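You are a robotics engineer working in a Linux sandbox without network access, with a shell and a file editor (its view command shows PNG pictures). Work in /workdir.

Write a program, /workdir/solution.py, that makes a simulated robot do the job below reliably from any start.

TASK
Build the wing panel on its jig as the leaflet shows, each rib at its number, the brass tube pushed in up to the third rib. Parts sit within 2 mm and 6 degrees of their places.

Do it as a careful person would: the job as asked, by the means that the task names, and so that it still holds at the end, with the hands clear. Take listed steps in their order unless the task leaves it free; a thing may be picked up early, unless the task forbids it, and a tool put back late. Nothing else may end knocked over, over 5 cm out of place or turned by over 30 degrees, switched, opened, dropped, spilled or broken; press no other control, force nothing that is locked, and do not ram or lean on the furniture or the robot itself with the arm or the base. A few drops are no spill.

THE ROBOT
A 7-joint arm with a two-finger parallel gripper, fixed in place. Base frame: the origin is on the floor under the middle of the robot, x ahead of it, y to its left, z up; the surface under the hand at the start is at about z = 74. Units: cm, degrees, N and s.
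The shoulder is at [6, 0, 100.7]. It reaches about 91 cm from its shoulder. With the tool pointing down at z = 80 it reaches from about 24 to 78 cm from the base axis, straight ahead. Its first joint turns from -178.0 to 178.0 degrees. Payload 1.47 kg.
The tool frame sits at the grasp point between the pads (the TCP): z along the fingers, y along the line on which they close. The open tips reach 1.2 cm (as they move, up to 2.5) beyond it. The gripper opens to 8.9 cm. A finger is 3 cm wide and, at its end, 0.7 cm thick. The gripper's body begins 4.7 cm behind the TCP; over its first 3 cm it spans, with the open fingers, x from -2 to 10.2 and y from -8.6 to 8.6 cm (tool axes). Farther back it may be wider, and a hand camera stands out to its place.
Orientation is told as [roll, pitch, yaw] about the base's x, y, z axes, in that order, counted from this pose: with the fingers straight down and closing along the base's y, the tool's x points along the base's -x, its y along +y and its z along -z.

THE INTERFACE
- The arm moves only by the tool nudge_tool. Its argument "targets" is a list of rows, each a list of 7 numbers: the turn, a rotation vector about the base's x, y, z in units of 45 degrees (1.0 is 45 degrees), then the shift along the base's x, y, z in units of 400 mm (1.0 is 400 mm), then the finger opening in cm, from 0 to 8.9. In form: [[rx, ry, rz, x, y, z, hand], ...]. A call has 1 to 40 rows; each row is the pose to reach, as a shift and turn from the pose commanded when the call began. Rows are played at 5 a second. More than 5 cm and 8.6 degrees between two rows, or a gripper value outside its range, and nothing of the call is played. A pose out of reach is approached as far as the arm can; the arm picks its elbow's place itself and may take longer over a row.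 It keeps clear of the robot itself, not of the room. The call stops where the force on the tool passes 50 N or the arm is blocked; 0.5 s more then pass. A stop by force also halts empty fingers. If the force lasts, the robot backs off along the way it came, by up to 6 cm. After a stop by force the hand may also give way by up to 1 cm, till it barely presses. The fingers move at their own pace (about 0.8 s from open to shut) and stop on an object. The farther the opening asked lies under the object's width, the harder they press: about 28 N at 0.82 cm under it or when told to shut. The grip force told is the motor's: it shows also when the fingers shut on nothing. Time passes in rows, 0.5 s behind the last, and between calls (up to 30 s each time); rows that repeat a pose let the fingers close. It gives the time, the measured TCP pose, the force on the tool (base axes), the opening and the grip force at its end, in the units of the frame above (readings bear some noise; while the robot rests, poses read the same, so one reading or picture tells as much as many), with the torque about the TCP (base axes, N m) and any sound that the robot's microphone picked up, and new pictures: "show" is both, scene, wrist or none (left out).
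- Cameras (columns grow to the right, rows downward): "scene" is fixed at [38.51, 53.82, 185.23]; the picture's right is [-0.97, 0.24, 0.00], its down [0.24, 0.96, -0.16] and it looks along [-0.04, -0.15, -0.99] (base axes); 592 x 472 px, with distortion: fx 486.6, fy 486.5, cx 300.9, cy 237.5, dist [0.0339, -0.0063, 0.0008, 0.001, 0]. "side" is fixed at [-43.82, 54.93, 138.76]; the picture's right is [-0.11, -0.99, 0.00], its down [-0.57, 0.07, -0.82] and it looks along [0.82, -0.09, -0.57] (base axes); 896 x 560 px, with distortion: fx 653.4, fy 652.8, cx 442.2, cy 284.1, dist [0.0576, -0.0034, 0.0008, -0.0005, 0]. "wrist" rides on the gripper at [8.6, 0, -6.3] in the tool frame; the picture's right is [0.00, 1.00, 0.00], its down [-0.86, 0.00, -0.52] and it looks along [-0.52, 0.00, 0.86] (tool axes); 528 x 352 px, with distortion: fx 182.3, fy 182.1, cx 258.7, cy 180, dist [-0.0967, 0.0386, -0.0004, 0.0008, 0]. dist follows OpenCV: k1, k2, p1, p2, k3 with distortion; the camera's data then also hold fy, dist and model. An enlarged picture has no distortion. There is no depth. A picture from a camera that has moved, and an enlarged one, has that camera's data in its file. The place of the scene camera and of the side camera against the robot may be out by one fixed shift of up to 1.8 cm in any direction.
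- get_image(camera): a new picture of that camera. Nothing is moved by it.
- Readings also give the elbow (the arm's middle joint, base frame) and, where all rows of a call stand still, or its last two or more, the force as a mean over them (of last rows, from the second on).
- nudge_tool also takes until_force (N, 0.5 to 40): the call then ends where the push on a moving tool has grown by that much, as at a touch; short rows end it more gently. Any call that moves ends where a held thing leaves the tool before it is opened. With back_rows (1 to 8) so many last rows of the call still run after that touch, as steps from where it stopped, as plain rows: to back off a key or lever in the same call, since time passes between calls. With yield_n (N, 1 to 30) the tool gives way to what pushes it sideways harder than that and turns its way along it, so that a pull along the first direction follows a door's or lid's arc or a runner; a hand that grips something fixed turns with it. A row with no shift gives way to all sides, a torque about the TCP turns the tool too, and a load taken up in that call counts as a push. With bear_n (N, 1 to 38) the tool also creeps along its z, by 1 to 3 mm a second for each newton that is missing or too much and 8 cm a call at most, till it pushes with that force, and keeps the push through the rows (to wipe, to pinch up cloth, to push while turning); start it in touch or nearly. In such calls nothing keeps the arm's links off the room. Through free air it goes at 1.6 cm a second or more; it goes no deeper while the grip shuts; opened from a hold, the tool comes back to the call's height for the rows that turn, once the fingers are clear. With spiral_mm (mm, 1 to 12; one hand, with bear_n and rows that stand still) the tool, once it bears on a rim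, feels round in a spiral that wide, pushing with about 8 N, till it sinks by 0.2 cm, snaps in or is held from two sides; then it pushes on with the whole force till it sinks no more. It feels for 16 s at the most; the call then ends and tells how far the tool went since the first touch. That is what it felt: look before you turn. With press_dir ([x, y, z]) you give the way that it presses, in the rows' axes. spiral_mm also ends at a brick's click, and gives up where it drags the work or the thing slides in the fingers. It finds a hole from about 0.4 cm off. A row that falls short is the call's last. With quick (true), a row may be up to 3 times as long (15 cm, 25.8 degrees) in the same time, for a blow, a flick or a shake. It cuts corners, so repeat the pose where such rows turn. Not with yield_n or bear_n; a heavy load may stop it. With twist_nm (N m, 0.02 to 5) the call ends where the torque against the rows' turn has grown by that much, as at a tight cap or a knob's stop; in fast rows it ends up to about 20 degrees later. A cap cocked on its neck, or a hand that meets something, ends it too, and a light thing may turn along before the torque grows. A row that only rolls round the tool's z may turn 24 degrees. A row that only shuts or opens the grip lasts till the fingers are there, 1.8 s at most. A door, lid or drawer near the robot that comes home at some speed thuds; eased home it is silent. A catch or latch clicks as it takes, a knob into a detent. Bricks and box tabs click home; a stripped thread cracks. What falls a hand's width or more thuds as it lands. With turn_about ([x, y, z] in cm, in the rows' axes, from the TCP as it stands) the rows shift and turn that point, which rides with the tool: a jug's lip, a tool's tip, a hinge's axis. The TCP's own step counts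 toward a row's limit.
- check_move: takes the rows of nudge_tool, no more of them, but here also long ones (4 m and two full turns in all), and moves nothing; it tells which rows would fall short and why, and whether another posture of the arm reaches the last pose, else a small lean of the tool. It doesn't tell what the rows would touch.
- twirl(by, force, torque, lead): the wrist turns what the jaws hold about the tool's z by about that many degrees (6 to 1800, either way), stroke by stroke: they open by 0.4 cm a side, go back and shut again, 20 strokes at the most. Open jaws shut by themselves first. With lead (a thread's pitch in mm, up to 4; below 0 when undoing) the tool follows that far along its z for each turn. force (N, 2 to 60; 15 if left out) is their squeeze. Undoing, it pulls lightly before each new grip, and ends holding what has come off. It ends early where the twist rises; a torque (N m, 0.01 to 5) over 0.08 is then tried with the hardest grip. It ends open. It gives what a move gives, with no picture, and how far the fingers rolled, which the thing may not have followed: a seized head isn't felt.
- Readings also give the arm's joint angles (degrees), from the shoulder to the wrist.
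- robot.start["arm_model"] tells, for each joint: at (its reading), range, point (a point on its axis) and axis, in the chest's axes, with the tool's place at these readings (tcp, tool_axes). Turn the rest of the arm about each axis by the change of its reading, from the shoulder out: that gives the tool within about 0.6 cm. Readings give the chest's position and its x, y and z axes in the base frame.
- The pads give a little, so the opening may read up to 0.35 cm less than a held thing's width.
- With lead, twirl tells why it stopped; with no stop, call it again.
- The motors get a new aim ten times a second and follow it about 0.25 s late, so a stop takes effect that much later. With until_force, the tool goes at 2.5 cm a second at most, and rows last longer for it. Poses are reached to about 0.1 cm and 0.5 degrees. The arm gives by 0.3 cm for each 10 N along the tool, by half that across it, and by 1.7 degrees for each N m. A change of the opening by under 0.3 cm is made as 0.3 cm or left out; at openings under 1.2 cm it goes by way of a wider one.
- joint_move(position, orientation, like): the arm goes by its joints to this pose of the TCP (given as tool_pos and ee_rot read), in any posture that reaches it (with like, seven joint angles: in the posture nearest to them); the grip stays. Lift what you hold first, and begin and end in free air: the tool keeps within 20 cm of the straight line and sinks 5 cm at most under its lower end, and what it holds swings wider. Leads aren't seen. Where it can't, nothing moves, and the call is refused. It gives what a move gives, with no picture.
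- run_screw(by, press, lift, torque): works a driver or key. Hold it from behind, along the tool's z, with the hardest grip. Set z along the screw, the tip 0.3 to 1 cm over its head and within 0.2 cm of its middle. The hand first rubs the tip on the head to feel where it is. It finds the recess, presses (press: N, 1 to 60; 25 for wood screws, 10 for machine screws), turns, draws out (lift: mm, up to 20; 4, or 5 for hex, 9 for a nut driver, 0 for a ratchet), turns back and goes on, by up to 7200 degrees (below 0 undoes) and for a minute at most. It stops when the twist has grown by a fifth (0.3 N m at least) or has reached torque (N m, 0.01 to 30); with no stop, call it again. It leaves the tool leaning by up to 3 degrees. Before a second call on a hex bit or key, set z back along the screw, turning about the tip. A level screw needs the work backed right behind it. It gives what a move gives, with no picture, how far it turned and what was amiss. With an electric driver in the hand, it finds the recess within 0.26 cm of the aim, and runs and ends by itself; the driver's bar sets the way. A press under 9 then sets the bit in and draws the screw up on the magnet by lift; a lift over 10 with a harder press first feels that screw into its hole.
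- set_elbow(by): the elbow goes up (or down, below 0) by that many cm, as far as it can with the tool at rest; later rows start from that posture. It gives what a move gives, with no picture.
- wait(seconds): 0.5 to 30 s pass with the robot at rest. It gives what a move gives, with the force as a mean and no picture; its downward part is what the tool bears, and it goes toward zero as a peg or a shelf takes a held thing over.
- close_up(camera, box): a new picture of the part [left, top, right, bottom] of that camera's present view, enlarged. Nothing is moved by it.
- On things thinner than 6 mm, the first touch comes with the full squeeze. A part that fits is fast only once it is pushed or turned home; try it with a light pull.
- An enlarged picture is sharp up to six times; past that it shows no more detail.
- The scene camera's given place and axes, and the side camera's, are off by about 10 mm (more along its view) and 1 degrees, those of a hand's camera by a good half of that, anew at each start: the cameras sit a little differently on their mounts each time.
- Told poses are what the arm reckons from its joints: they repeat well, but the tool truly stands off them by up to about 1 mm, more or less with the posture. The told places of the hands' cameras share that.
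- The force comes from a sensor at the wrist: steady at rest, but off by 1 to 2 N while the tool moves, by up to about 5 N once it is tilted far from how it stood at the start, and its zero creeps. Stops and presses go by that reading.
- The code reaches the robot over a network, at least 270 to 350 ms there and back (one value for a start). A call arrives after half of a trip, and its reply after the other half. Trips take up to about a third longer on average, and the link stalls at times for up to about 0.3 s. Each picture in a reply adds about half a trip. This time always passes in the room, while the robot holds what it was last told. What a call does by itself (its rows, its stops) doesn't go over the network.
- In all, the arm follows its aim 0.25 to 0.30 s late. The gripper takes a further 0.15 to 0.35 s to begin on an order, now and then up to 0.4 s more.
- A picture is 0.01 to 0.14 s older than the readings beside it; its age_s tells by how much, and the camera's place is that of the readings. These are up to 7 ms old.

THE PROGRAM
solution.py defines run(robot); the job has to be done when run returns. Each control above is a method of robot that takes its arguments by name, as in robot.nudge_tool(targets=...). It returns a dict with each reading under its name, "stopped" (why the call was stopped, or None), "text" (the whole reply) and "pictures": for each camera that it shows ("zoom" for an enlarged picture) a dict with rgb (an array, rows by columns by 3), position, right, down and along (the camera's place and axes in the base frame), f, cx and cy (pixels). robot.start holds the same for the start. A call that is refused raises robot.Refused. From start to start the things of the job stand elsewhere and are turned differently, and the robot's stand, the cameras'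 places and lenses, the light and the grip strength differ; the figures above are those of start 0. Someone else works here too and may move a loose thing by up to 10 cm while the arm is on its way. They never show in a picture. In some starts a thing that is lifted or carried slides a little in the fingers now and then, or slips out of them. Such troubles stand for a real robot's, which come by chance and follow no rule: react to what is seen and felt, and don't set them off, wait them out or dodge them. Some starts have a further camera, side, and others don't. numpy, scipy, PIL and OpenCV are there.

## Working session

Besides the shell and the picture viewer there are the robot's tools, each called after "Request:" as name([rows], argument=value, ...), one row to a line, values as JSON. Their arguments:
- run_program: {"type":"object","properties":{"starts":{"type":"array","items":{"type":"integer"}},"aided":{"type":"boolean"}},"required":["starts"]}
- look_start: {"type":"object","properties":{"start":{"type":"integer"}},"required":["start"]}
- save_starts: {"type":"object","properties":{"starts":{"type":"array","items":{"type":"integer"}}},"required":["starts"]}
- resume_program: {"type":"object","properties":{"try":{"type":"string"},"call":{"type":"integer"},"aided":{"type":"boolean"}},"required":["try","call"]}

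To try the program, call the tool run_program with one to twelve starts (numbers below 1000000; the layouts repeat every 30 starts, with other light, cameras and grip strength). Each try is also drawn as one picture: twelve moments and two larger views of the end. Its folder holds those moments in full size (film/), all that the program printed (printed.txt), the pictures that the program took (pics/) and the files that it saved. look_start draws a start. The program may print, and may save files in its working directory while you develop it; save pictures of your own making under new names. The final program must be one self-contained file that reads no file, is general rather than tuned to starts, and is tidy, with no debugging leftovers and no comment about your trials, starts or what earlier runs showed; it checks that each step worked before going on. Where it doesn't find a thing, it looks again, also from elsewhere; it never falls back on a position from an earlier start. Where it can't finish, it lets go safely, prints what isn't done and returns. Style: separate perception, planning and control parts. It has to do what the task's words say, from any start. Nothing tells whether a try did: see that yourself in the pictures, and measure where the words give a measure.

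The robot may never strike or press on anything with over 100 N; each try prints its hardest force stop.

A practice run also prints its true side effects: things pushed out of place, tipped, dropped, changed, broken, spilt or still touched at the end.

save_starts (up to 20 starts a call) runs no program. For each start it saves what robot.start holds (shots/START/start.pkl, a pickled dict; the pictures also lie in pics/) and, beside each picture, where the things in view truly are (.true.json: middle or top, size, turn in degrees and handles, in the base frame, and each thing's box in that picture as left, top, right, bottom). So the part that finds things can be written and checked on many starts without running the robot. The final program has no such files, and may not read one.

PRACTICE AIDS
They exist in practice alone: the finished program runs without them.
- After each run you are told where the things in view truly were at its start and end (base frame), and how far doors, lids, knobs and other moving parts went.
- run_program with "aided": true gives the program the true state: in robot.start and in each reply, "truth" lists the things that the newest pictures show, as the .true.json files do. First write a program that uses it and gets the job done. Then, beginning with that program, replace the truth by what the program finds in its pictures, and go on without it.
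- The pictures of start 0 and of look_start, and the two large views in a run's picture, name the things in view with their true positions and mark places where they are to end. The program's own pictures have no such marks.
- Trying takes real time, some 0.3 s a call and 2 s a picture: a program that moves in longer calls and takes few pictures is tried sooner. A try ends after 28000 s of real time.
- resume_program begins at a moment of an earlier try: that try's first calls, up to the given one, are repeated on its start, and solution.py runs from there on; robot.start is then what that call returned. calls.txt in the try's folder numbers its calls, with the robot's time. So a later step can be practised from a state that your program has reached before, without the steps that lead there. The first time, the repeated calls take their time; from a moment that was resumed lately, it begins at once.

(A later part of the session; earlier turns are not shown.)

```bash
cd /workdir && cat src/30_track.py
```

```text
# ======================================================================================
# Perception: pictures and outline fitting
# ======================================================================================

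class View:
    """A picture, its lens, and its camera's pose in some frame."""

    def __init__(self, picture):
        self.image = np.asarray(picture["rgb"], np.float32)
        self.focal = np.array([picture["f"], picture.get("fy", picture["f"])])
        self.centre = np.array([picture["cx"], picture["cy"]])
        self.distortion = picture.get("dist")
        self.size = np.array(self.image.shape[1::-1])
        axes = Rotation.from_matrix(np.c_[picture["right"], picture["down"], picture["along"]]).as_matrix()
        self.told = pose(picture["position"], axes)     # in the base frame, as the robot tells it
        self.camera = self.told
        self.tool = None                                # the tool's pose, for the hand's camera
        self.screens = []                               # the gripper's bodies, seen from the camera

    def pixels(self, local):
        """Pixels of points given in the camera's frame."""
        flat = local[..., :2] / np.maximum(local[..., 2:], 0.1)
        if self.distortion is not None:
            k1, k2, p1, p2, k3 = self.distortion
            x, y = np.moveaxis(np.clip(flat, -4, 4), -1, 0)
            r2 = x * x + y * y
            gain = 1 + r2 * (k1 + r2 * (k2 + r2 * k3))
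            flat = np.stack([x * gain + 2 * p1 * x * y + p2 * (r2 + 2 * x * x),
                             y * gain + p1 * (r2 + 2 * y * y) + 2 * p2 * x * y], axis=-1)
        return flat * self.focal + self.centre

    def project(self, points):
        return self.pixels(carry(inverse(self.camera), points))

    def within(self, points, border=3):
        local = carry(inverse(self.camera), points)
        pixels = self.pixels(local)
        return (local[..., 2] > 1) & ((pixels > border) & (pixels < self.size - 1 - border)).all(axis=-1)

    def sees(self, points, bodies=()):
        """Which points are in the picture and hidden neither by the gripper nor by the bodies."""
        seen = self.within(points)
        eye = self.camera[:3, 3]
        lifted = points + 0.03 * unit(eye - points)
        for shape, frame in [*bodies, *((shape, self.camera @ frame) for shape, frame in self.screens)]:
            back = inverse(frame)
            seen[seen] = ~shape.hides(carry(back, lifted[seen]), carry(back, eye))
        return seen

    def colours(self, pixels):
        grid = np.asarray(pixels, np.float32)
        return cv2.remap(self.image, grid[..., 0], grid[..., 1], cv2.INTER_LINEAR, borderMode=cv2.BORDER_REPLICATE)


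class EdgeScan:
    """Colour steps found across a shape's visible edges in one view."""
    STEP = 0.5          # pixels between samples
    FAINT = 2.5         # colour change per pixel that counts as half an edge

    def __init__(self, view, shape, frame, bodies, spread):
        chosen = np.flatnonzero(shape.outline(carry(inverse(frame), view.camera[:3, 3])))
        chosen = chosen[view.within(carry(frame, shape.points[chosen]))]
        points, strides = shape.points[chosen], shape.strides[chosen]
        along = view.project(carry(frame, points + strides / 2)) - view.project(carry(frame, points - strides / 2))
        lengths = np.linalg.norm(along, axis=1)
        keep = np.diff(np.floor(np.cumsum(np.minimum(lengths / 3, 1))), prepend=0) > 0
        keep[keep] = view.sees(carry(frame, points[keep]), [*bodies, (shape, frame)])
        self.view, self.points, self.count = view, points[keep], keep.sum()
        along = unit(along[keep])
        self.normals = along[:, ::-1] * (1, -1)
        self.pixels = view.project(carry(frame, self.points))
        self.slopes = np.stack([self.offsets(frame @ motion(step)) * 100 for step in np.eye(6) / 100], axis=1)
        if self.count:
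            wanted = 2.5 * np.percentile(np.linalg.norm(self.slopes * spread, axis=1), 90) + 4
            self._scan(along, int(min(wanted, 70) / self.STEP))

    def _scan(self, along, half):
        self.half = half
        across = np.arange(-half, half + 1) * self.STEP
        line = self.pixels[:, None] + across[:, None] * self.normals[:, None]
        colours = np.mean([self.view.colours(line + k * along[:, None]) for k in (-2, -1, 0, 1, 2)], axis=0)
        change = ndimage.gaussian_filter1d(colours, 0.8 / self.STEP, axis=1, order=1, mode="nearest") / self.STEP
        self.contrast = np.sqrt((change ** 2).mean(axis=2))
        around = ndimage.maximum_filter1d(self.contrast, 7, axis=1)
        self.peaks = (self.contrast / (around + 1e-6)) ** 4 * around ** 2 / (around ** 2 + self.FAINT ** 2)

    def offsets(self, frame, marks=None):
        """How far the edge points at that pose lie from the marks, across the edges."""
        moved = self.view.project(carry(frame, self.points)) - self.pixels
        return (moved * self.normals).sum(axis=1) - (0 if marks is None else marks)

    def scorer(self, blur):
        """A function that rates small motions by how many edge points they lay on colour steps."""
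        peaks = ndimage.gaussian_filter1d(self.peaks, blur / self.STEP, axis=1, mode="constant") * max(1, blur) ** 0.5
        peaks[:, [0, -1]] = 0
        rows = np.arange(self.count)

        def score(steps):
            columns = np.rint(steps @ self.slopes.T / self.STEP).astype(int) + self.half
            return peaks[rows, np.clip(columns, 0, 2 * self.half)].sum(axis=1)
        return score

    def marks(self, expected, width):
        """The colour step next to each expected offset, and a weight for it."""
        across = np.arange(-self.half, self.half + 1) * self.STEP
        crest = self.contrast == ndimage.maximum_filter1d(self.contrast, 3, axis=1)
        rating = crest * self.peaks * np.exp(-0.5 * ((across - expected[:, None]) / width) ** 2)
        rows, best = np.arange(self.count), 1 + rating[:, 1:-1].argmax(axis=1)
        before, at, after = (self.contrast[rows, best + k] for k in (-1, 0, 1))
        fine = np.clip((after - before) / (2 * (2 * at - before - after) + 1e-6), -0.5, 0.5)
        return across[best] + fine * self.STEP, self.peaks[rows, best] * (rating[rows, best] > 0.02)


@dataclass
class Fit:
    pose: np.ndarray
    match: float = 0.0          # the share of the visible edges that the pictures bear out
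    count: int = 0              # the number of visible edge points
    doubt: np.ndarray = None    # the spread that is left, in the shape's own axes


def search_motion(scans, spread):
    """The motion, of about the given spread, that best lays the edges on colour steps."""
    dice = np.random.default_rng(0)
    total = sum(scan.count for scan in scans)
    sweep = np.median(np.concatenate([np.linalg.norm(scan.slopes * spread, axis=1) for scan in scans]))
    best = np.zeros((1, 6))
    for scale in (1.0, 0.45, 0.2, 0.1, 0.05):
        scorers = [scan.scorer(max(0.5, 0.25 * sweep * scale)) for scan in scans]
        trials = np.vstack([best, best[dice.integers(len(best), size=700)] + scale * dice.normal(size=(700, 6))])
        trials *= spread > 0
        scores = sum(score(trials * spread) for score in scorers) / total - 0.003 * (trials ** 2).sum(axis=1)
        best = trials[np.argsort(-scores)[:max(1, round(25 * scale))]]
    return best[0] * spread


def fit_shape(views, shape, guess, spread, bodies=(), search=True):
    """Fits a shape's edges to the views. `spread` is how far off the guess may be: three
    shifts and three turns in the shape's own axes, zero for what is known."""
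    spread = np.array(spread, float)
    fit = Fit(guess, doubt=spread)
    for share in (1.0, 0.2, 0.0) if search else (0.2, 0.0):
        scans = [scan for view in views if (scan := EdgeScan(view, shape, fit.pose, bodies, share * spread)).count]
        if not scans:
            return Fit(guess, doubt=spread)
        step = search_motion(scans, share * spread) if share else np.zeros(6)
        before = np.divide(step_of(inverse(guess) @ fit.pose), spread, out=np.zeros(6), where=spread > 0)
        slopes = np.vstack([scan.slopes for scan in scans])
        for width in (1.2, 0.9, 0.7, 0.7):
            marks, weights = np.hstack([scan.marks(scan.slopes @ step, width) for scan in scans])
            trust = weights / (1 + ((slopes @ step - marks) / (0.7 * width)) ** 2) ** 2
            rows = slopes * spread
            normal = (rows.T * trust) @ rows + np.eye(6)
            step = spread * np.linalg.solve(normal, (rows.T * trust) @ marks - before)
        match = np.mean(weights * np.exp(-0.5 * ((slopes @ step - marks) / 0.9) ** 2))
        fit = Fit(fit.pose @ motion(step), match, len(marks), spread * np.sqrt(np.diag(np.linalg.inv(normal))))
    return fit


def fit_apart(views, shape, guess, spread, bodies=()):
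    """Fits a small shape to each view by itself, as the views' places disagree a little, and
    crosses the lines of sight."""
    fits = [fit_shape([view], shape, guess, spread, bodies) for view in views]
    rays = [unit(fit.pose[:3, 3] - view.camera[:3, 3]) for fit, view in zip(fits, views)]
    shares = np.array([fit.match * fit.count for fit in fits]) + 1e-6
    weights = [share * (np.eye(3) - 0.9 * np.outer(ray, ray)) for share, ray in zip(shares, rays)]
    place = np.linalg.solve(sum(weights), sum(weight @ fit.pose[:3, 3] for weight, fit in zip(weights, fits)))
    axes = Rotation.from_matrix([fit.pose[:3, :3] for fit in fits]).mean(shares).as_matrix()
    count = sum(fit.count for fit in fits)
    return Fit(pose(place, axes), shares.sum() / max(count, 1), count)
```

```bash
cd /workdir && cat src/35_find.py src/60_control.py
```

```text
# ======================================================================================
# Perception: finding things
# ======================================================================================

def plane_grid(x0, x1, y0, y1, z, cell):
    x, y = np.meshgrid(np.arange(x0, x1, cell), np.arange(y0, y1, cell))
    return np.dstack([x, y, np.full_like(x, z)])


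def is_green(colours):
    red, green, blue = np.moveaxis(colours, -1, 0)
    return (green - red > 0.1 * (green + red + 10)) & (green > 0.95 * blue)


def find_board(views):
    """The board's rough pose in the base frame, from the green of its mat."""
    grid = plane_grid(-70.0, 130.0, -130.0, 130.0, MAT_HEIGHT, 1.0)
    evidence = sum(view.within(grid) * (2.0 * is_green(view.colours(view.project(grid))) - 1) for view in views)
    patch = plane_grid(-55.0, 56.0, -55.0, 56.0, 0.0, 1.0)
    best_score, best = -np.inf, None
    for yaw in range(-180, 180, 3):
        x, y, _ = np.moveaxis(carry(turn("z", -yaw), patch), -1, 0)
        mat = (np.abs(x) < 45) & (np.abs(y) < 17) & ~((np.abs(x) < 19.5) & (y > -3.5))
        template = np.where(mat, 1.0, -0.7 * ((np.abs(x) < 49) & (np.abs(y) < 21)))
        scores = cv2.filter2D(evidence.astype(np.float32), -1, template.astype(np.float32), borderType=cv2.BORDER_CONSTANT)
        scores[grid @ turn("z", yaw)[:3, 1] < 20] = -np.inf      # the noses point to the robot's side
        cell = np.unravel_index(scores.argmax(), scores.shape)
        if scores[cell] > best_score:
            best_score, best = scores[cell], shift(*grid[cell]) @ turn("z", yaw)
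    return best


def find_jig(view, guess):
    """Fits the jig to one picture, from a guess that may be some centimetres off."""
    plate = Shape(JIG.prisms[:1], 0.5)
    fits = [fit_shape([view], plate, guess @ shift(x, y), (1.2, 1.2, 1.0, 1, 1, 2))
            for x, y in ((0, 0), (2.5, 0), (-2.5, 0), (0, 2.5), (0, -2.5))]
    fits = [fit_shape([view], JIG, fit.pose, (0.2, 0.2, 0.2, 0.5, 0.5, 0.5)) for fit in fits]
    return max(fits, key=lambda fit: fit.match)


def calibrate(sightings, mount, level):
    """The camera's true pose on the tool and the board's correction, from pairs of a view and
    the jig's pose in it. `level` is the correction of the board's height, found by touch."""
    scans = [EdgeScan(view, JIG, jig, (), np.zeros(6)) for view, jig in sightings]
    marks = [scan.marks(np.zeros(scan.count), 0.7) for scan in scans]

    def unpack(values):
        return mount @ motion(values[:6]), motion(np.r_[values[6:8], level, 0, 0, values[8]])

    def misfit(values):
        camera, board = unpack(values)
        return np.concatenate([weights * scan.offsets(scan.view.camera @ inverse(scan.view.tool @ camera) @ board, found)
                               for scan, (found, weights) in zip(scans, marks)])

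    rough = least_squares(misfit, np.zeros(9))
    return unpack(least_squares(misfit, rough.x, loss="cauchy", f_scale=0.7).x)


def name_ribs(sightings, ribs):
    """Tells by their outlines which rib stands where. `sightings` maps a stand to its views."""
    found = {}
    for x, views in sightings.items():
        fits = [fit_shape(views, rib.shape, shift(x, STAND_LINE, STAND_FLOOR), (0.08, 0.6, 0.05, 0.3, 0.3, 0.3), FURNITURE)
                for rib in ribs]
        fit, rib = max(zip(fits, ribs), key=lambda pair: pair[0].match)
        if fit.match > max(0.55, found[rib].match if rib in found else 0):
            found[rib] = fit
    return {rib: fit.pose for rib, fit in found.items()}


def scan_rack(view):
    """The rods on the rack, as pairs of kind and rough pose."""
    grid = plane_grid(-10.0, 10.0, -16.4, -4.6, RACK_TOP + 0.4, 0.05)
    colours = np.median(view.colours(view.project(grid)), axis=1)
    labels, count = ndimage.label(ndimage.binary_opening(~is_green(colours), np.ones(7)))
    rods = []
    for label in range(1, count + 1):
        red, _, blue = np.median(colours[labels == label], axis=0)
        kind, side = ("spar", 0.6) if red > 1.3 * blue and red > 90 else ("stringer", 0.5)
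        rods.append((kind, shift(0, grid[labels == label, 0, 1].mean(), RACK_TOP + side / 2)))
    return rods


@dataclass
class Blob:
    place: np.ndarray
    heading: float      # of its long side
    length: float
    area: float
    blue: float         # the share of it that is blue


def foreign_blobs(view, bodies, region):
    """Patches of the region (x0, x1, y0, y1) that look neither like the ground nor like a known body."""
    cell = 0.15
    grid = plane_grid(*region, 0.0, cell)
    ground = grid[..., 2] = ground_height(grid[..., 0], grid[..., 1])
    seen = view.sees(grid.reshape(-1, 3), bodies).reshape(ground.shape)
    seen &= ndimage.maximum_filter(ground, 3) == ndimage.minimum_filter(ground, 3)
    seen = ndimage.binary_erosion(seen)
    colours = cv2.GaussianBlur(view.colours(view.project(grid)), (0, 0), 0.7)
    logs = np.log(colours + 12)
    foreign = seen & (ground == 0) & ~is_green(colours) & (colours.max(axis=2) > 35)
    for level in (TABLE_Z, JIG_TOP):
        here = seen & (ground == level)
        if here.any():
            change = logs - np.median(logs[here], axis=0)
            foreign |= here & ((np.ptp(change, axis=2) > 0.22) | (change.mean(axis=2) < -0.55))
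    foreign = ndimage.binary_opening(foreign, np.ones((2, 2)))
    labels, count = ndimage.label(ndimage.binary_dilation(foreign, iterations=4))
    blobs = []
    for label in range(1, count + 1):
        inside = foreign & (labels == label)
        if inside.sum() * cell ** 2 > 0.6:
            (x, y), sides, angle = cv2.minAreaRect(grid[inside][:, :2].astype(np.float32))
            foot = np.array([x, y, np.median(ground[inside])])
            ray = view.camera[:3, 3] - foot
            blobs.append(Blob(foot + 0.7 * ray / ray[2], angle + 90 * (sides[1] > sides[0]), max(sides), inside.sum() * cell ** 2,
                              np.mean(colours[inside][:, 2] > 1.4 * colours[inside][:, 0] + 5)))
    return blobs


def may_be(blob, part):
    length = np.ptp(part.shape.corners, axis=0).max()
    return (blob.blue > 0.15) == (part.kind == "servo") and length / 4 < blob.length < length + 3 and blob.area > 1.2


def slope_maps(view, blur):
    """For eight directions, how near each pixel lies to a colour step across that direction."""
    smooth = cv2.GaussianBlur(view.image, (0, 0), 1.0)
    across, down = (cv2.Sobel(smooth, cv2.CV_32F, *order, scale=1 / 8) for order in ((1, 0), (0, 1)))
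    maps = []
    for angle in np.arange(8) * np.pi / 8:
        power = ((np.cos(angle) * across + np.sin(angle) * down) ** 2).mean(axis=2)
        whole = (across ** 2 + down ** 2).mean(axis=2)
        edge = (power / (whole + EdgeScan.FAINT ** 2)) ** 3
        maps.append(cv2.GaussianBlur(edge.astype(np.float32), (0, 0), blur))
    return np.array(maps)


def best_pose(views, shape, guesses, bodies, reach):
    """The best fit near any of the guesses, each of which may be off sideways by `reach`."""
    maps = [slope_maps(view, 2.5) for view in views]
    offsets = plane_grid(-reach, reach + 0.01, -reach, reach + 0.01, 0.0, reach / 9).reshape(-1, 1, 3)
    ranked = []
    for guess in guesses:
        scores = np.zeros(len(offsets))
        for view, slopes in zip(views, maps):
            eye = carry(inverse(guess), view.camera[:3, 3])
            chosen = np.flatnonzero(shape.outline(eye))
            chosen = chosen[::1 + len(chosen) // 160]
            points = shape.points[chosen]
            chosen = chosen[~shape.hides(points + 0.03 * unit(eye - points), eye)]
            points = carry(guess, shape.points[chosen])
            along = view.project(points + shape.strides[chosen] @ guess[:3, :3].T) - view.project(points)
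            sector = np.rint(np.arctan2(-along[:, 0], along[:, 1]) * 8 / np.pi).astype(int) % 8
            u, v = np.moveaxis(np.clip(np.rint(view.project(points + offsets)), 0, view.size - 1).astype(int), -1, 0)
            scores += slopes[sector, v, u].mean(axis=1)
        ranked.append((scores.max(), shift(*offsets[scores.argmax(), 0]) @ guess))
    ranked.sort(key=lambda pair: -pair[0])
    lever = np.linalg.norm(shape.most - shape.least) / 2
    spread = (0.2, 0.2, 0.2) + (min(7, 25 / lever),) * 3
    fits = [fit_apart(views, shape, guess, spread, bodies) for _, guess in ranked[:10]]
    best = max(fits, key=lambda fit: (fit.match - 0.3) * np.sqrt(fit.count))
    return fit_apart(views, shape, best.pose, np.multiply(spread, 0.5), bodies)


def resting_poses(part, blob, leaning):
    """The ways in which a part can lie at a blob: flat on the ground, or else leaning."""
    rolls = {"servo": (0, 90, -90, 180), "mount": (0, 90, 180), "rib": (0,)}.get(part.kind, (0,))
    rests = [turn("x", roll) for roll in rolls]
    if part.kind == "servo":
        rests += [turn("y", 72), turn("y", -72)] * leaning
        yaws = np.arange(0, 360, 12)
    elif part.kind == "mount":
        yaws = np.arange(0, 180, 10)
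    else:
        yaws = blob.heading + np.arange(-6, 7, 2)
    leans = [turn(axis, angle) for axis in "xy" for angle in (-35, -18, 18, 35)] if leaning else [np.eye(4)]
    ground = ground_height(*blob.place[:2]).item()
    poses = []
    for rest, yaw, lean in itertools.product(rests, yaws, leans):
        axes = turn("z", yaw) @ lean @ rest
        height = -carry(axes, part.shape.points)[:, 2].min()
        floors = {ground_height(blob.place[0] + dx, blob.place[1] + dy).item()
                  for dx, dy in ((2, 2), (2, -2), (-2, 2), (-2, -2))} if leaning else {ground}
        poses += [shift(*blob.place[:2], floor + height) @ axes for floor in floors]
    return poses


class Eye:
    """Takes the hand camera's pictures and places them in the board's frame."""

    def __init__(self, robot, arm):
        self.robot, self.arm = robot, arm
        self.lens = View(robot.start["pictures"]["wrist"])
        self.told_mount = inverse(arm.home) @ self.lens.told
        self.mount = self.told_mount

    def place(self, view):
        view.tool = inverse(self.arm.board) @ view.told @ inverse(self.told_mount)
        view.camera = view.tool @ self.mount
        view.screens = finger_bodies(inverse(self.mount), self.arm.width) + [(PALM, inverse(self.mount))]
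        return view

    def wide(self):
        return self.place(View(self.robot.get_image(camera="wrist")["pictures"]["wrist"]))

    def close(self, points, margin=0.8):
        """An enlarged picture of the points."""
        self.lens.camera = self.arm.tool @ self.mount
        points = np.atleast_2d(points)
        points = np.vstack([points + margin * side * axis for axis in np.eye(3) for side in (-1, 1)])
        pixels = self.lens.project(points[self.lens.within(points, 0)])
        if not len(pixels):
            return self.wide()
        middle = (pixels.min(axis=0) + pixels.max(axis=0)) / 2
        half = self.lens.size / 2 * np.clip((np.ptp(pixels, axis=0) / self.lens.size).max(), 1 / 6, 1)
        middle = np.clip(middle, half, self.lens.size - half)
        box = [int(round(value)) for value in (*(middle - half), *(middle + half))]
        return self.place(View(self.robot.close_up(camera="wrist", box=box)["pictures"]["zoom"]))


# ======================================================================================
# Control
# ======================================================================================

class Arm:
    """Moves the tool through poses given in the board's frame."""

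    def __init__(self, robot):
        self.robot = robot
        self.board = np.eye(4)                  # the board's pose in the base frame
        self._read(robot.start)
        self.home = pose(self._measured[:3, 3], Rotation.from_matrix(
            np.transpose(np.dot(robot.start["arm_model"]["tool_axes"], robot.start["chest axes"]))).as_matrix())
        self._aim = self.home
        self.opening = self.width

    def _read(self, reply):
        axes = Rotation.from_euler("xyz", reply["ee_rot"], degrees=True).as_matrix() @ np.diag([-1.0, 1.0, -1.0])
        self._measured = pose(reply["tool_pos"], axes)
        self._force = np.array(reply.get("mean force", reply["wrist_force"]), float)
        self.width = reply["grip_width"]
        self.wrist_angle = reply["joint angles"][-1]

    @property
    def tool(self):
        return inverse(self.board) @ self._measured

    @property
    def aim(self):
        return inverse(self.board) @ self._aim

    @property
    def force(self):
        return self._force @ self.board[:3, :3]

    def _rows(self, goals):
        spins = Rotation.from_matrix([goal[:3, :3] @ self._aim[:3, :3].T for goal in goals]).as_rotvec(degrees=True)
        return [[float(value) for value in (*spin / 45, *(goal[:3, 3] - self._aim[:3, 3]) / 40, self.opening)]
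                for spin, goal in zip(spins, goals)]

    def _play(self, goals, **options):
        """Plays one row for each pose. Tells whether they ran to their end."""
        try:
            reply = self.robot.nudge_tool(targets=self._rows(goals), **options)
        except self.robot.Refused as refusal:
            raise Trouble(f"the robot refused a move: {refusal}") from None
        self._read(reply)
        short = any(key.startswith("out of reach") for key in reply)
        if short or reply["stopped"] or "stopped" in reply["text"]:
            self._aim = self._measured
            if "left the tool" in reply["text"]:
                raise Slip("it slipped out of the fingers")
            if short:
                raise Trouble("the arm does not reach there")
            return False
        self._aim = goals[-1]
        return True

    def can_follow(self, poses):
        chosen = np.unique(np.linspace(0, len(poses) - 1, 40).round().astype(int))
        try:
            reply = self.robot.check_move(targets=self._rows([self.board @ poses[k] for k in chosen]))
        except self.robot.Refused:
            return False
        return "would fall short" not in reply["text"]

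    def follow(self, poses, stride=4.0, guard=None, rest=1):
        """Goes through the poses in rows of `stride` cm. With a guard it stops at a touch of that
        force and returns False."""
        goals, last = [], self._aim
        for goal in poses:
            goal = self.board @ goal
            distance, angle = gap(last, goal)
            count = int(np.ceil(max(distance / stride, angle / min(8.0, 4 * stride), 0.01)))
            goals += [blend(last, goal, (k + 1) / count) for k in range(count)]
            last = goal
        goals += [last] * rest
        while goals:
            count = next((k for k, goal in enumerate(goals[:40]) if gap(self._aim, goal)[1] > 165), 40)
            if not self._play(goals[:count], **({"until_force": guard} if guard else {})):
                if guard:
                    return False
                raise Trouble("the arm was stopped on its way")
            goals = goals[count:]
        return True

    def settle(self, goal, stride=2.0):
        """Goes to a pose in free air, and takes out what is left of the error."""
        self.follow([goal], stride)
        for _ in range(2):
            distance, angle = gap(self.tool, goal)
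            if distance < 0.07 and angle < 0.2:
                break
            self._aim = self._measured
            self.follow([goal], stride)

    def set_fingers(self, opening):
        self.opening = float(np.clip(opening, 0, 8.9))
        self._play([self._aim] * 3)
        for _ in range(3):
            before = self.width
            if abs(self.width - self.opening) < 0.1:
                break
            self._play([self._aim] * 2)
            if abs(self.width - before) < 0.06:
                break


class Pilot:
    """Takes the hand, and what it holds, from place to place."""

    def __init__(self, robot, parts):
        model = robot.start["arm_model"]
        self.arm = Arm(robot)
        self.eye = Eye(robot, self.arm)
        self.planner = Planner(model, parts)
        self._shoulder = np.array(robot.start["chest position"]) + model["point"][1]
        self.held = None        # the part in the fingers
        self.hold = None        # its pose in the tool's frame

    def set_board(self, board):
        self.arm.board = board
        self.planner.shoulder = carry(inverse(board), self._shoulder)

    def _way(self, goal):
        arm = self.arm
        twist = wrap(self.planner.twist(arm.aim) + arm.wrist_angle) - arm.wrist_angle
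        return self.planner.way(arm.aim, twist, goal, min(arm.width, 2.0), self.held and (self.held.shape, self.hold))

    def travel(self, goal):
        """Goes up, across and down to above the goal, or to the goal if that is high enough."""
        poses = self._way(goal)
        if poses[0][2, 3] > self.arm.aim[2, 3] + 0.3:
            self.arm.follow(poses[:1], 1.5, rest=0)
        self.arm.follow(poses, 3.0 if self.held else 4.5)

    def can_do(self, move):
        """Asks the robot whether the arm gets through the whole of a move."""
        grip = move.grasp.grip
        there, goal = move.part.pose @ grip, move.target @ grip
        onward = self.planner.way(there, self.planner.twist(there), goal, move.grasp.width, (move.part.shape, inverse(grip)))
        return self.arm.can_follow([*self._way(there), there, *onward, goal])

    def look_from(self, target, headings, distance, leans=(0,)):
        """Brings the camera to look at the target. Tells whether that could be done."""
        tool = self.planner.viewpoint(self.eye.mount, np.array(target, float), headings, distance, leans)
        if tool is None:
            return False
        try:
            self.travel(tool)
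        except Trouble:
            return False
        return True

    def jig_offset(self):
        """The jig's pose as the arm's readings have it from here."""
        view = self.eye.wide()
        bodies = [(part.shape, part.pose) for part in self.planner.parts if part.pose is not None]
        if self.held:
            bodies.append((self.held.shape, view.tool @ self.hold))
        fit = fit_shape([view], JIG, np.eye(4), (0.08, 0.08, 0.03, 0.04, 0.04, 0.15), bodies)
        return fit.pose if fit.match > 0.4 else np.eye(4)

    def near_views(self, part, frame):
        """Enlarged pictures of a part at or under the fingers."""
        points = carry(frame, part.shape.points[::5])
        if part.kind in SMALL:
            return [self.eye.close(points)]
        ahead = carry(inverse(self.arm.tool), points)[:, 0]
        groups = [points[ahead > 1.5], points[ahead < (0 if part.kind == "rib" else 1.5)]]
        return [self.eye.close(group, 0.5) for group in groups if len(group)]
```

```bash
cd /workdir && cat src/50_plan.py
```

```text
# ======================================================================================
# Planning
# ======================================================================================

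UP = np.array([0.0, 0.0, 1.0])
SAFE_HEIGHT = 6.6       # what travels stays over this
TUBE_STUB = 1.3         # the tube is let go this far short of W3, and then pushed
TURNING_LEAN = 62       # a quarter turn begins at this lean, so that the camera ends clear of the mat
TURNING_DROP = 0.3
PARKING = [(33, -10), (39, -10), (28, -10), (33, 13), (-32, 13)]


def hand(heading, lean=0.0):
    """The tool pointing down with its camera toward `heading`; a lean swings the tips that way."""
    return turn("z", heading) @ turn("x", 180) @ turn("y", lean)


def split_heading(tool):
    """A tool's heading, and the least tilt that takes the upright tool to it."""
    tilt = Rotation.align_vectors([tool[:3, 2]], [-UP])[0]
    return bearing(tilt.inv().apply(tool[:3, 0])), tilt.as_rotvec(degrees=True)


def lowest(bodies):
    return min(carry(frame, shape.corners if shape in (PALM, CAMERA_BODY) else shape.points)[:, 2].min()
               for shape, frame in bodies)


def raised(tool, height):
    return shift(z=height) @ tool


def drawn_back(tool, distance):
    """The pose moved as nearly upward as the plane of the pads allows."""
    return shift(*distance * unit(UP - tool[2, 1] * tool[:3, 1])) @ tool


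@dataclass
class Grasp:
    grip: np.ndarray        # the tool's pose in the part's frame
    width: float
    cost: float = 0.0


@dataclass
class Move:
    part: Part
    grasp: Grasp
    opening: float          # of the fingers on their way to the part
    target: np.ndarray      # where the part is let go
    seating: bool


def pinch(tips, axes, width, cost=0.0):
    return Grasp(shift(*tips) @ axes @ shift(z=-finger_reach(width)), width, cost)


def corner_rise(lean):
    """How far the middle of a leaning finger tip lies over its lower corner."""
    return 1.55 * abs(np.sin(np.radians(lean)))


def seating_grasps(part):
    """The grasps with which a part can be put in its place."""
    if part.kind == "rib":
        return [pinch((0, y, z + corner_rise(lean)), hand(90, lean), RIB_THICKNESS, lean / 20 + abs(y - 2.7) / 4 + z)
                for lean in range(0, 45, 5) for y in (2.7, 3.4, 2.2, 4.5, 0.8) for z in (0.3, 0.9)]
    if part.kind == "tube":
        return [pinch((-6.2, 0, -0.5), hand(180), 0.6)]
    if part.kind == "mount":
        return [pinch((x, 0, z), hand(heading, lean), 2.0, abs(x) + z + abs(lean) / 20)
                for heading in (180, 0) for x in (0, 0.35, -0.35) for z in (-0.3, -0.1, 0.1) for lean in (0, 12, -12)]
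    if part.kind == "servo":
        return [pinch((x, 0, 0.25), hand(heading), 1.2, abs(x)) for heading in (180, 0) for x in (0, 0.35, -0.35)]
    side = part.shape.most[1] * 2
    return [pinch((x, 0, -side / 2 - depth), hand(heading), side, abs(x) / 12 + (heading == 0) * 0.1 - depth)
            for heading in (180, 0) for x in RIB_PITCH * np.array([0, 1, -1]) for depth in (0.55, 0.2, -0.1)]


def nearest_roll(frame):
    """The quarter turn about its long axis at which a small part lies."""
    return max((0, 90, -90, 180), key=lambda roll: (frame @ turn("x", -roll))[2, 2])


def laid(part, axes, x=0.0, y=0.0):
    """The pose of a part that rests on the mat, turned as `axes`."""
    return shift(x, y, -carry(axes, part.shape.points)[:, 2].min()) @ axes


def handling_grasps(part):
    """Further grasps, good for taking a part to where it can be gripped anew."""
    if part.kind == "rib":
        return [pinch((0, y, z + corner_rise(lean)), hand(heading, lean), RIB_THICKNESS, abs(lean) / 20 + abs(y - 1) / 4 + z)
                for heading in (90, -90) for lean in (0, 15, 30, -15) for y in (1, -1, 2.7, 4.5) for z in (0.5, 1.0, 1.5)]
    if part.kind in SMALL:
        axes = turn("x", nearest_roll(part.pose))
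        corners = carry(axes, part.shape.corners)
        length, width, _ = np.ptp(corners, axis=0)
        contact = carry(axes, (0, 0, 0.1 if part.kind == "servo" else 0.4))
        depths = corners[:, 2].min() + np.array([0.2, 0.45, 0.7])
        sides = [pinch((x * length, 0, z + corner_rise(lean) / 2), hand(heading, lean), width, abs(x) + abs(lean) / 30 + z)
                 for heading in (0, 180) for x in (0, 0.25, -0.25, 0.5, -0.5) for z in depths for lean in (0, 25, -25, 50)]
        ends = [pinch((0, contact[1] + y, z), hand(heading, lean), length, abs(y) / 2 + abs(lean) / 30 + z)
                for heading in (90, -90) for y in (0, 0.8, -0.8) for z in depths for lean in (0, 20, -20) if z < contact[2] - 0.1]
        grasps = ends + sides if abs(axes[2, 2]) < 0.5 else sides + ends
        return [Grasp(inverse(axes) @ grasp.grip, grasp.width, grasp.cost + (rank >= len(ends) and axes[2, 2] ** 2 < 0.5))
                for rank, grasp in enumerate(grasps)]
    side, half = part.shape.most[1] * 2, part.shape.most[0]
    return [pinch((share * half, 0, -side / 2 - depth), hand(heading), side, abs(share) * 3 - depth)
            for heading in (180, 0) for share in np.linspace(-0.5, 0.5, 9) for depth in (0.3, -0.1)]


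def turning_axes(frame):
    """How a small part is to lie so that a quarter turn from the +x side rights it."""
    roll = nearest_roll(frame)
    return turn("z", -90 if roll == -90 else 90) @ turn("x", roll)


def turning_grasp(part):
    """A grasp by the two ends, as deep as the mat allows before and after the quarter turn."""
    axes = turning_axes(part.pose)
    corners = carry(axes, part.shape.corners)
    x, _, z = corners.min(axis=0) + 0.14
    tips = (x - TURNING_DROP + corner_rise(90 - TURNING_LEAN), 0, z + corner_rise(TURNING_LEAN))
    grasp = pinch(tips, hand(180, TURNING_LEAN), np.ptp(corners[:, 1]))
    return Grasp(inverse(axes) @ grasp.grip, grasp.width)


def rests(part, frame):
    """Places where a part can be laid down to be gripped anew."""
    if part.kind == "rib":
        return [shift(x, STAND_LINE, STAND_FLOOR) for x in sorted(STANDS, key=lambda x: abs(x - 20))]
    if part.kind == "tube":
        return [shift(*CRADLE) @ turn("z", yaw) for yaw in (0, 180)]
    if part.kind in RODS:
        return [shift(0, y, RACK_TOP + part.shape.most[2]) @ turn("z", yaw)
                for y in (-12.2, -9.1, -15.3, -5.9) for yaw in (0, 180)]
    turns = [turn("z", yaw) for yaw in (0, 180)] if nearest_roll(frame) == 0 else [turning_axes(frame)]
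    return [laid(part, axes, x, y) for x, y in PARKING for axes in turns]


def nearest_twin(part, frame):
    """Of the poses that look alike for this part, the one most like its seat's. A rod is taken
    to lie level across its width."""
    if part.kind in ("rib", "servo"):
        return frame
    if part.kind != "mount":
        across = unit(np.cross(UP, frame[:3, 0]))
        frame = pose(frame[:3, 3], np.c_[frame[:3, 0], across, np.cross(frame[:3, 0], across)])
    return frame if frame[0, 0] > 0 else frame @ turn("z", 180)


def displacement(part, frame, other):
    """The largest shift of a part's middle or ends between two poses."""
    middle = (part.shape.least + part.shape.most) / 2
    half = (part.shape.most - part.shape.least) / 2
    marks = middle + np.outer((-1, 0, 1), half * (half == half.max()))
    return np.linalg.norm(carry(frame, marks) - carry(other, marks), axis=1).max()


def is_seated(part):
    if part.pose is None:
        return False
    lengthwise = abs(part.pose[0, 3] - part.seat[0, 3]) if part.kind in RODS else 0.0
    return displacement(part, part.pose, part.seat) < 0.22 and lengthwise < 0.14 and gap(part.pose, part.seat)[1] < 5


class Planner:
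    """Chooses views, grasps and ways, from the arm's build and from what stands on the table."""

    def __init__(self, model, parts):
        points, axes = np.array(model["point"]), np.array(model["axis"])
        self.span = np.linalg.norm(points[3] - points[1]) + np.linalg.norm(points[5] - points[3])
        offset = np.array(model["tcp"]) - points[5]
        self.hand_length = abs(offset @ axes[6])
        self.wrist_offset = np.linalg.norm(np.cross(offset, axes[6]))
        self.shoulder = None        # known once the board is
        self.parts = parts

    def twist(self, tool):
        """The tool's heading against the direction in which the arm points."""
        return wrap(split_heading(tool)[0] - bearing(tool[:3, 3] - self.shoulder))

    def reaches(self, tool):
        flange = carry(tool, (0, 0, -self.hand_length))
        inward = self.shoulder - flange
        wrist = flange + self.wrist_offset * unit(inward - (inward @ tool[:3, 2]) * tool[:3, 2])
        stretch = np.linalg.norm(wrist - self.shoulder)
        return tool[2, 2] < -0.4 and 20 < stretch < self.span - 1.3 and abs(self.twist(tool)) < 160

    def aloft(self, tool, opening, load=None):
        """The pose raised, if need be, to where the hand and its load pass over everything."""
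        bodies = gripper_bodies(tool, opening) + ([(load[0], tool @ load[1])] if load else [])
        return raised(tool, max(0.0, SAFE_HEIGHT - lowest(bodies)))

    def way(self, start, twist, goal, opening, load=None):
        """Poses from `start`, where the wrist has the given twist, over everything to above the goal."""
        ends = [self.aloft(tool, opening, load) for tool in (start, goal)]
        twists = (twist, self.twist(goal))
        headings = [bearing(tool[:3, 3] - self.shoulder) + angle for tool, angle in zip(ends, twists)]
        headings = [near + wrap(split_heading(tool)[0] - near) for tool, near in zip(ends, headings)]
        tilts = [split_heading(tool)[1] for tool in ends]
        swing = max(abs(headings[1] - headings[0]), np.linalg.norm(tilts[1] - tilts[0]))
        count = 2 + int(max(gap(*ends)[0] / 8, swing / 15))
        for bow in (0, -4, 4, -8, -14):
            poses = []
            for share in np.linspace(0, 1, count):
                place = ends[0][:3, 3] * (1 - share) + ends[1][:3, 3] * share + (0, bow * np.sin(np.pi * share), 0)
                tilt = motion(np.r_[0, 0, 0, tilts[0] * (1 - share) + tilts[1] * share])
                tool = shift(*place) @ tilt @ hand(headings[0] * (1 - share) + headings[1] * share)
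                poses.append(self.aloft(tool, opening, load))
            bodies = [body for tool in poses[1:-1] for body in gripper_bodies(tool, opening)]
            bodies += [(load[0], tool @ load[1]) for tool in poses[1:-1] if load]
            if clearance(bodies, [(KEEP_OUT, np.eye(4))]) > 0.3:
                break
        return poses

    def viewpoint(self, mount, target, headings, distance, leans=(0,)):
        """A free pose from which the camera looks at the target, for the first heading that has one."""
        for heading, lean, extra in itertools.product(headings, (*leans, 15, 30, 42), (0, 4)):
            axes = hand(heading, lean)
            tool = self.aloft(shift(*(target - carry(axes @ mount, (0, 0, distance + extra)))) @ axes, 8.9)
            if self.reaches(tool) and clearance(gripper_bodies(tool, 4), [(KEEP_OUT, np.eye(4))]) > 0.5:
                return tool
        return None

    def room(self, part, tool, opening):
        """The gap that the gripper keeps to everything but the part, on its way to the pose."""
        others, least = surroundings(self.parts, part), 0.5
        for distance in (0, 0.7, 1.5, 3):
            if least > 0:
                least = clearance(gripper_bodies(drawn_back(tool, distance), opening), others, least)
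        return least

    def widest_opening(self, part, tool, width, spare):
        """The opening that leaves most room on both sides of the fingers, and that room."""
        room, opening = max((min(extra / 2, self.room(part, tool, width + extra)), width + extra) for extra in spare)
        return opening, room

    def unplaced(self, without):
        return [part for part in self.parts if part is not without and part.pose is not None and not part.done]

    def is_pinned(self, part):
        """Whether another loose part lies over this one."""
        others = [(other.shape, other.pose) for other in self.unplaced(part)]
        return clearance([(part.shape, raised(part.pose, height)) for height in np.arange(0.5, 3, 0.4)], others) < 0.03

    def vacant(self, part, targets):
        others = [(other.shape, other.pose) for other in self.unplaced(part)]
        return [target for target in targets if clearance([(part.shape, target)], others) > 0.8]

    def transfers(self, part, grasps, targets, least, seating=False):
        """Yields the moves that leave the fingers at least that much room at both ends."""
        if self.is_pinned(part):
            return
        for grasp in sorted(grasps, key=lambda grasp: grasp.cost):
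            tool = part.pose @ grasp.grip
            if not (self.reaches(tool) and self.reaches(raised(tool, 6)) and self.room(part, tool, grasp.width) > least):
                continue
            opening, room = self.widest_opening(part, tool, grasp.width, (1.3, 0.9, 0.6, 0.4))
            for target in targets if room > least else ():
                tool = target @ grasp.grip
                if self.reaches(tool) and self.reaches(raised(tool, 6)) and self.room(part, tool, grasp.width + 0.5) > least / 2:
                    yield Move(part, grasp, opening, target, seating)
                    break

    def clearings(self, part):
        """Yields moves that take rods on the rack away from over or beside a part."""
        def leeway(rod, frame):
            return clearance([(rod.shape, frame)], [(part.shape, part.pose)], 2.2)

        for rod in self.unplaced(part):
            if rod.kind in RODS and leeway(rod, rod.pose) < 1.8:
                lines = sorted([rod.pose[1, 3], *np.arange(-15.8, -5.2, 0.7)], key=lambda y: abs(y - rod.pose[1, 3]))
                spots = [shift(x, y, RACK_TOP + rod.shape.most[2]) for y in lines for x in (-4.2, 4.2)]
                spots = [spot for spot in self.vacant(rod, spots) if leeway(rod, spot) > leeway(rod, rod.pose) + 0.4]
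                spots.sort(key=lambda spot: -round(leeway(rod, spot), 1))
                yield from self.transfers(rod, seating_grasps(rod), spots, 0.1)

    def rightings(self, part, least):
        """Yields moves that give a small part a quarter turn toward upright, if it lies ready for that."""
        axes = turning_axes(part.pose)
        if nearest_roll(part.pose) != 0 and gap(pose(axes=part.pose[:3, :3]), axes)[1] < 25:
            spots = [laid(part, turn("y", -90) @ axes, x, y) for x, y in PARKING]
            targets = [raised(spot, TURNING_DROP) for spot in self.vacant(part, spots)]
            yield from self.transfers(part, [turning_grasp(part)], targets, least)

    def moves(self, part):
        """Yields the moves that bring a part nearer to its seat, the best first."""
        seat = shift(x=-TUBE_STUB) @ part.seat if part.kind == "tube" else part.seat
        for least in (0.22, 0.07):
            yield from self.transfers(part, seating_grasps(part), [seat], least, seating=True)
            if part.kind in SMALL:
                yield from self.rightings(part, 0.05)
            yield from self.clearings(part)
            elsewhere = [rest for rest in self.vacant(part, rests(part, part.pose)) if displacement(part, rest, part.pose) > 1]
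            yield from self.transfers(part, handling_grasps(part), elsewhere, least)

    def way_out(self, part, frame, hold, width):
        """A place where a held part, now at that pose, can be laid down, or None."""
        for rest in self.vacant(part, rests(part, frame)):
            tool = rest @ inverse(hold)
            if self.reaches(tool) and self.room(part, tool, width + 0.5) > 0:
                return rest
        return None
```

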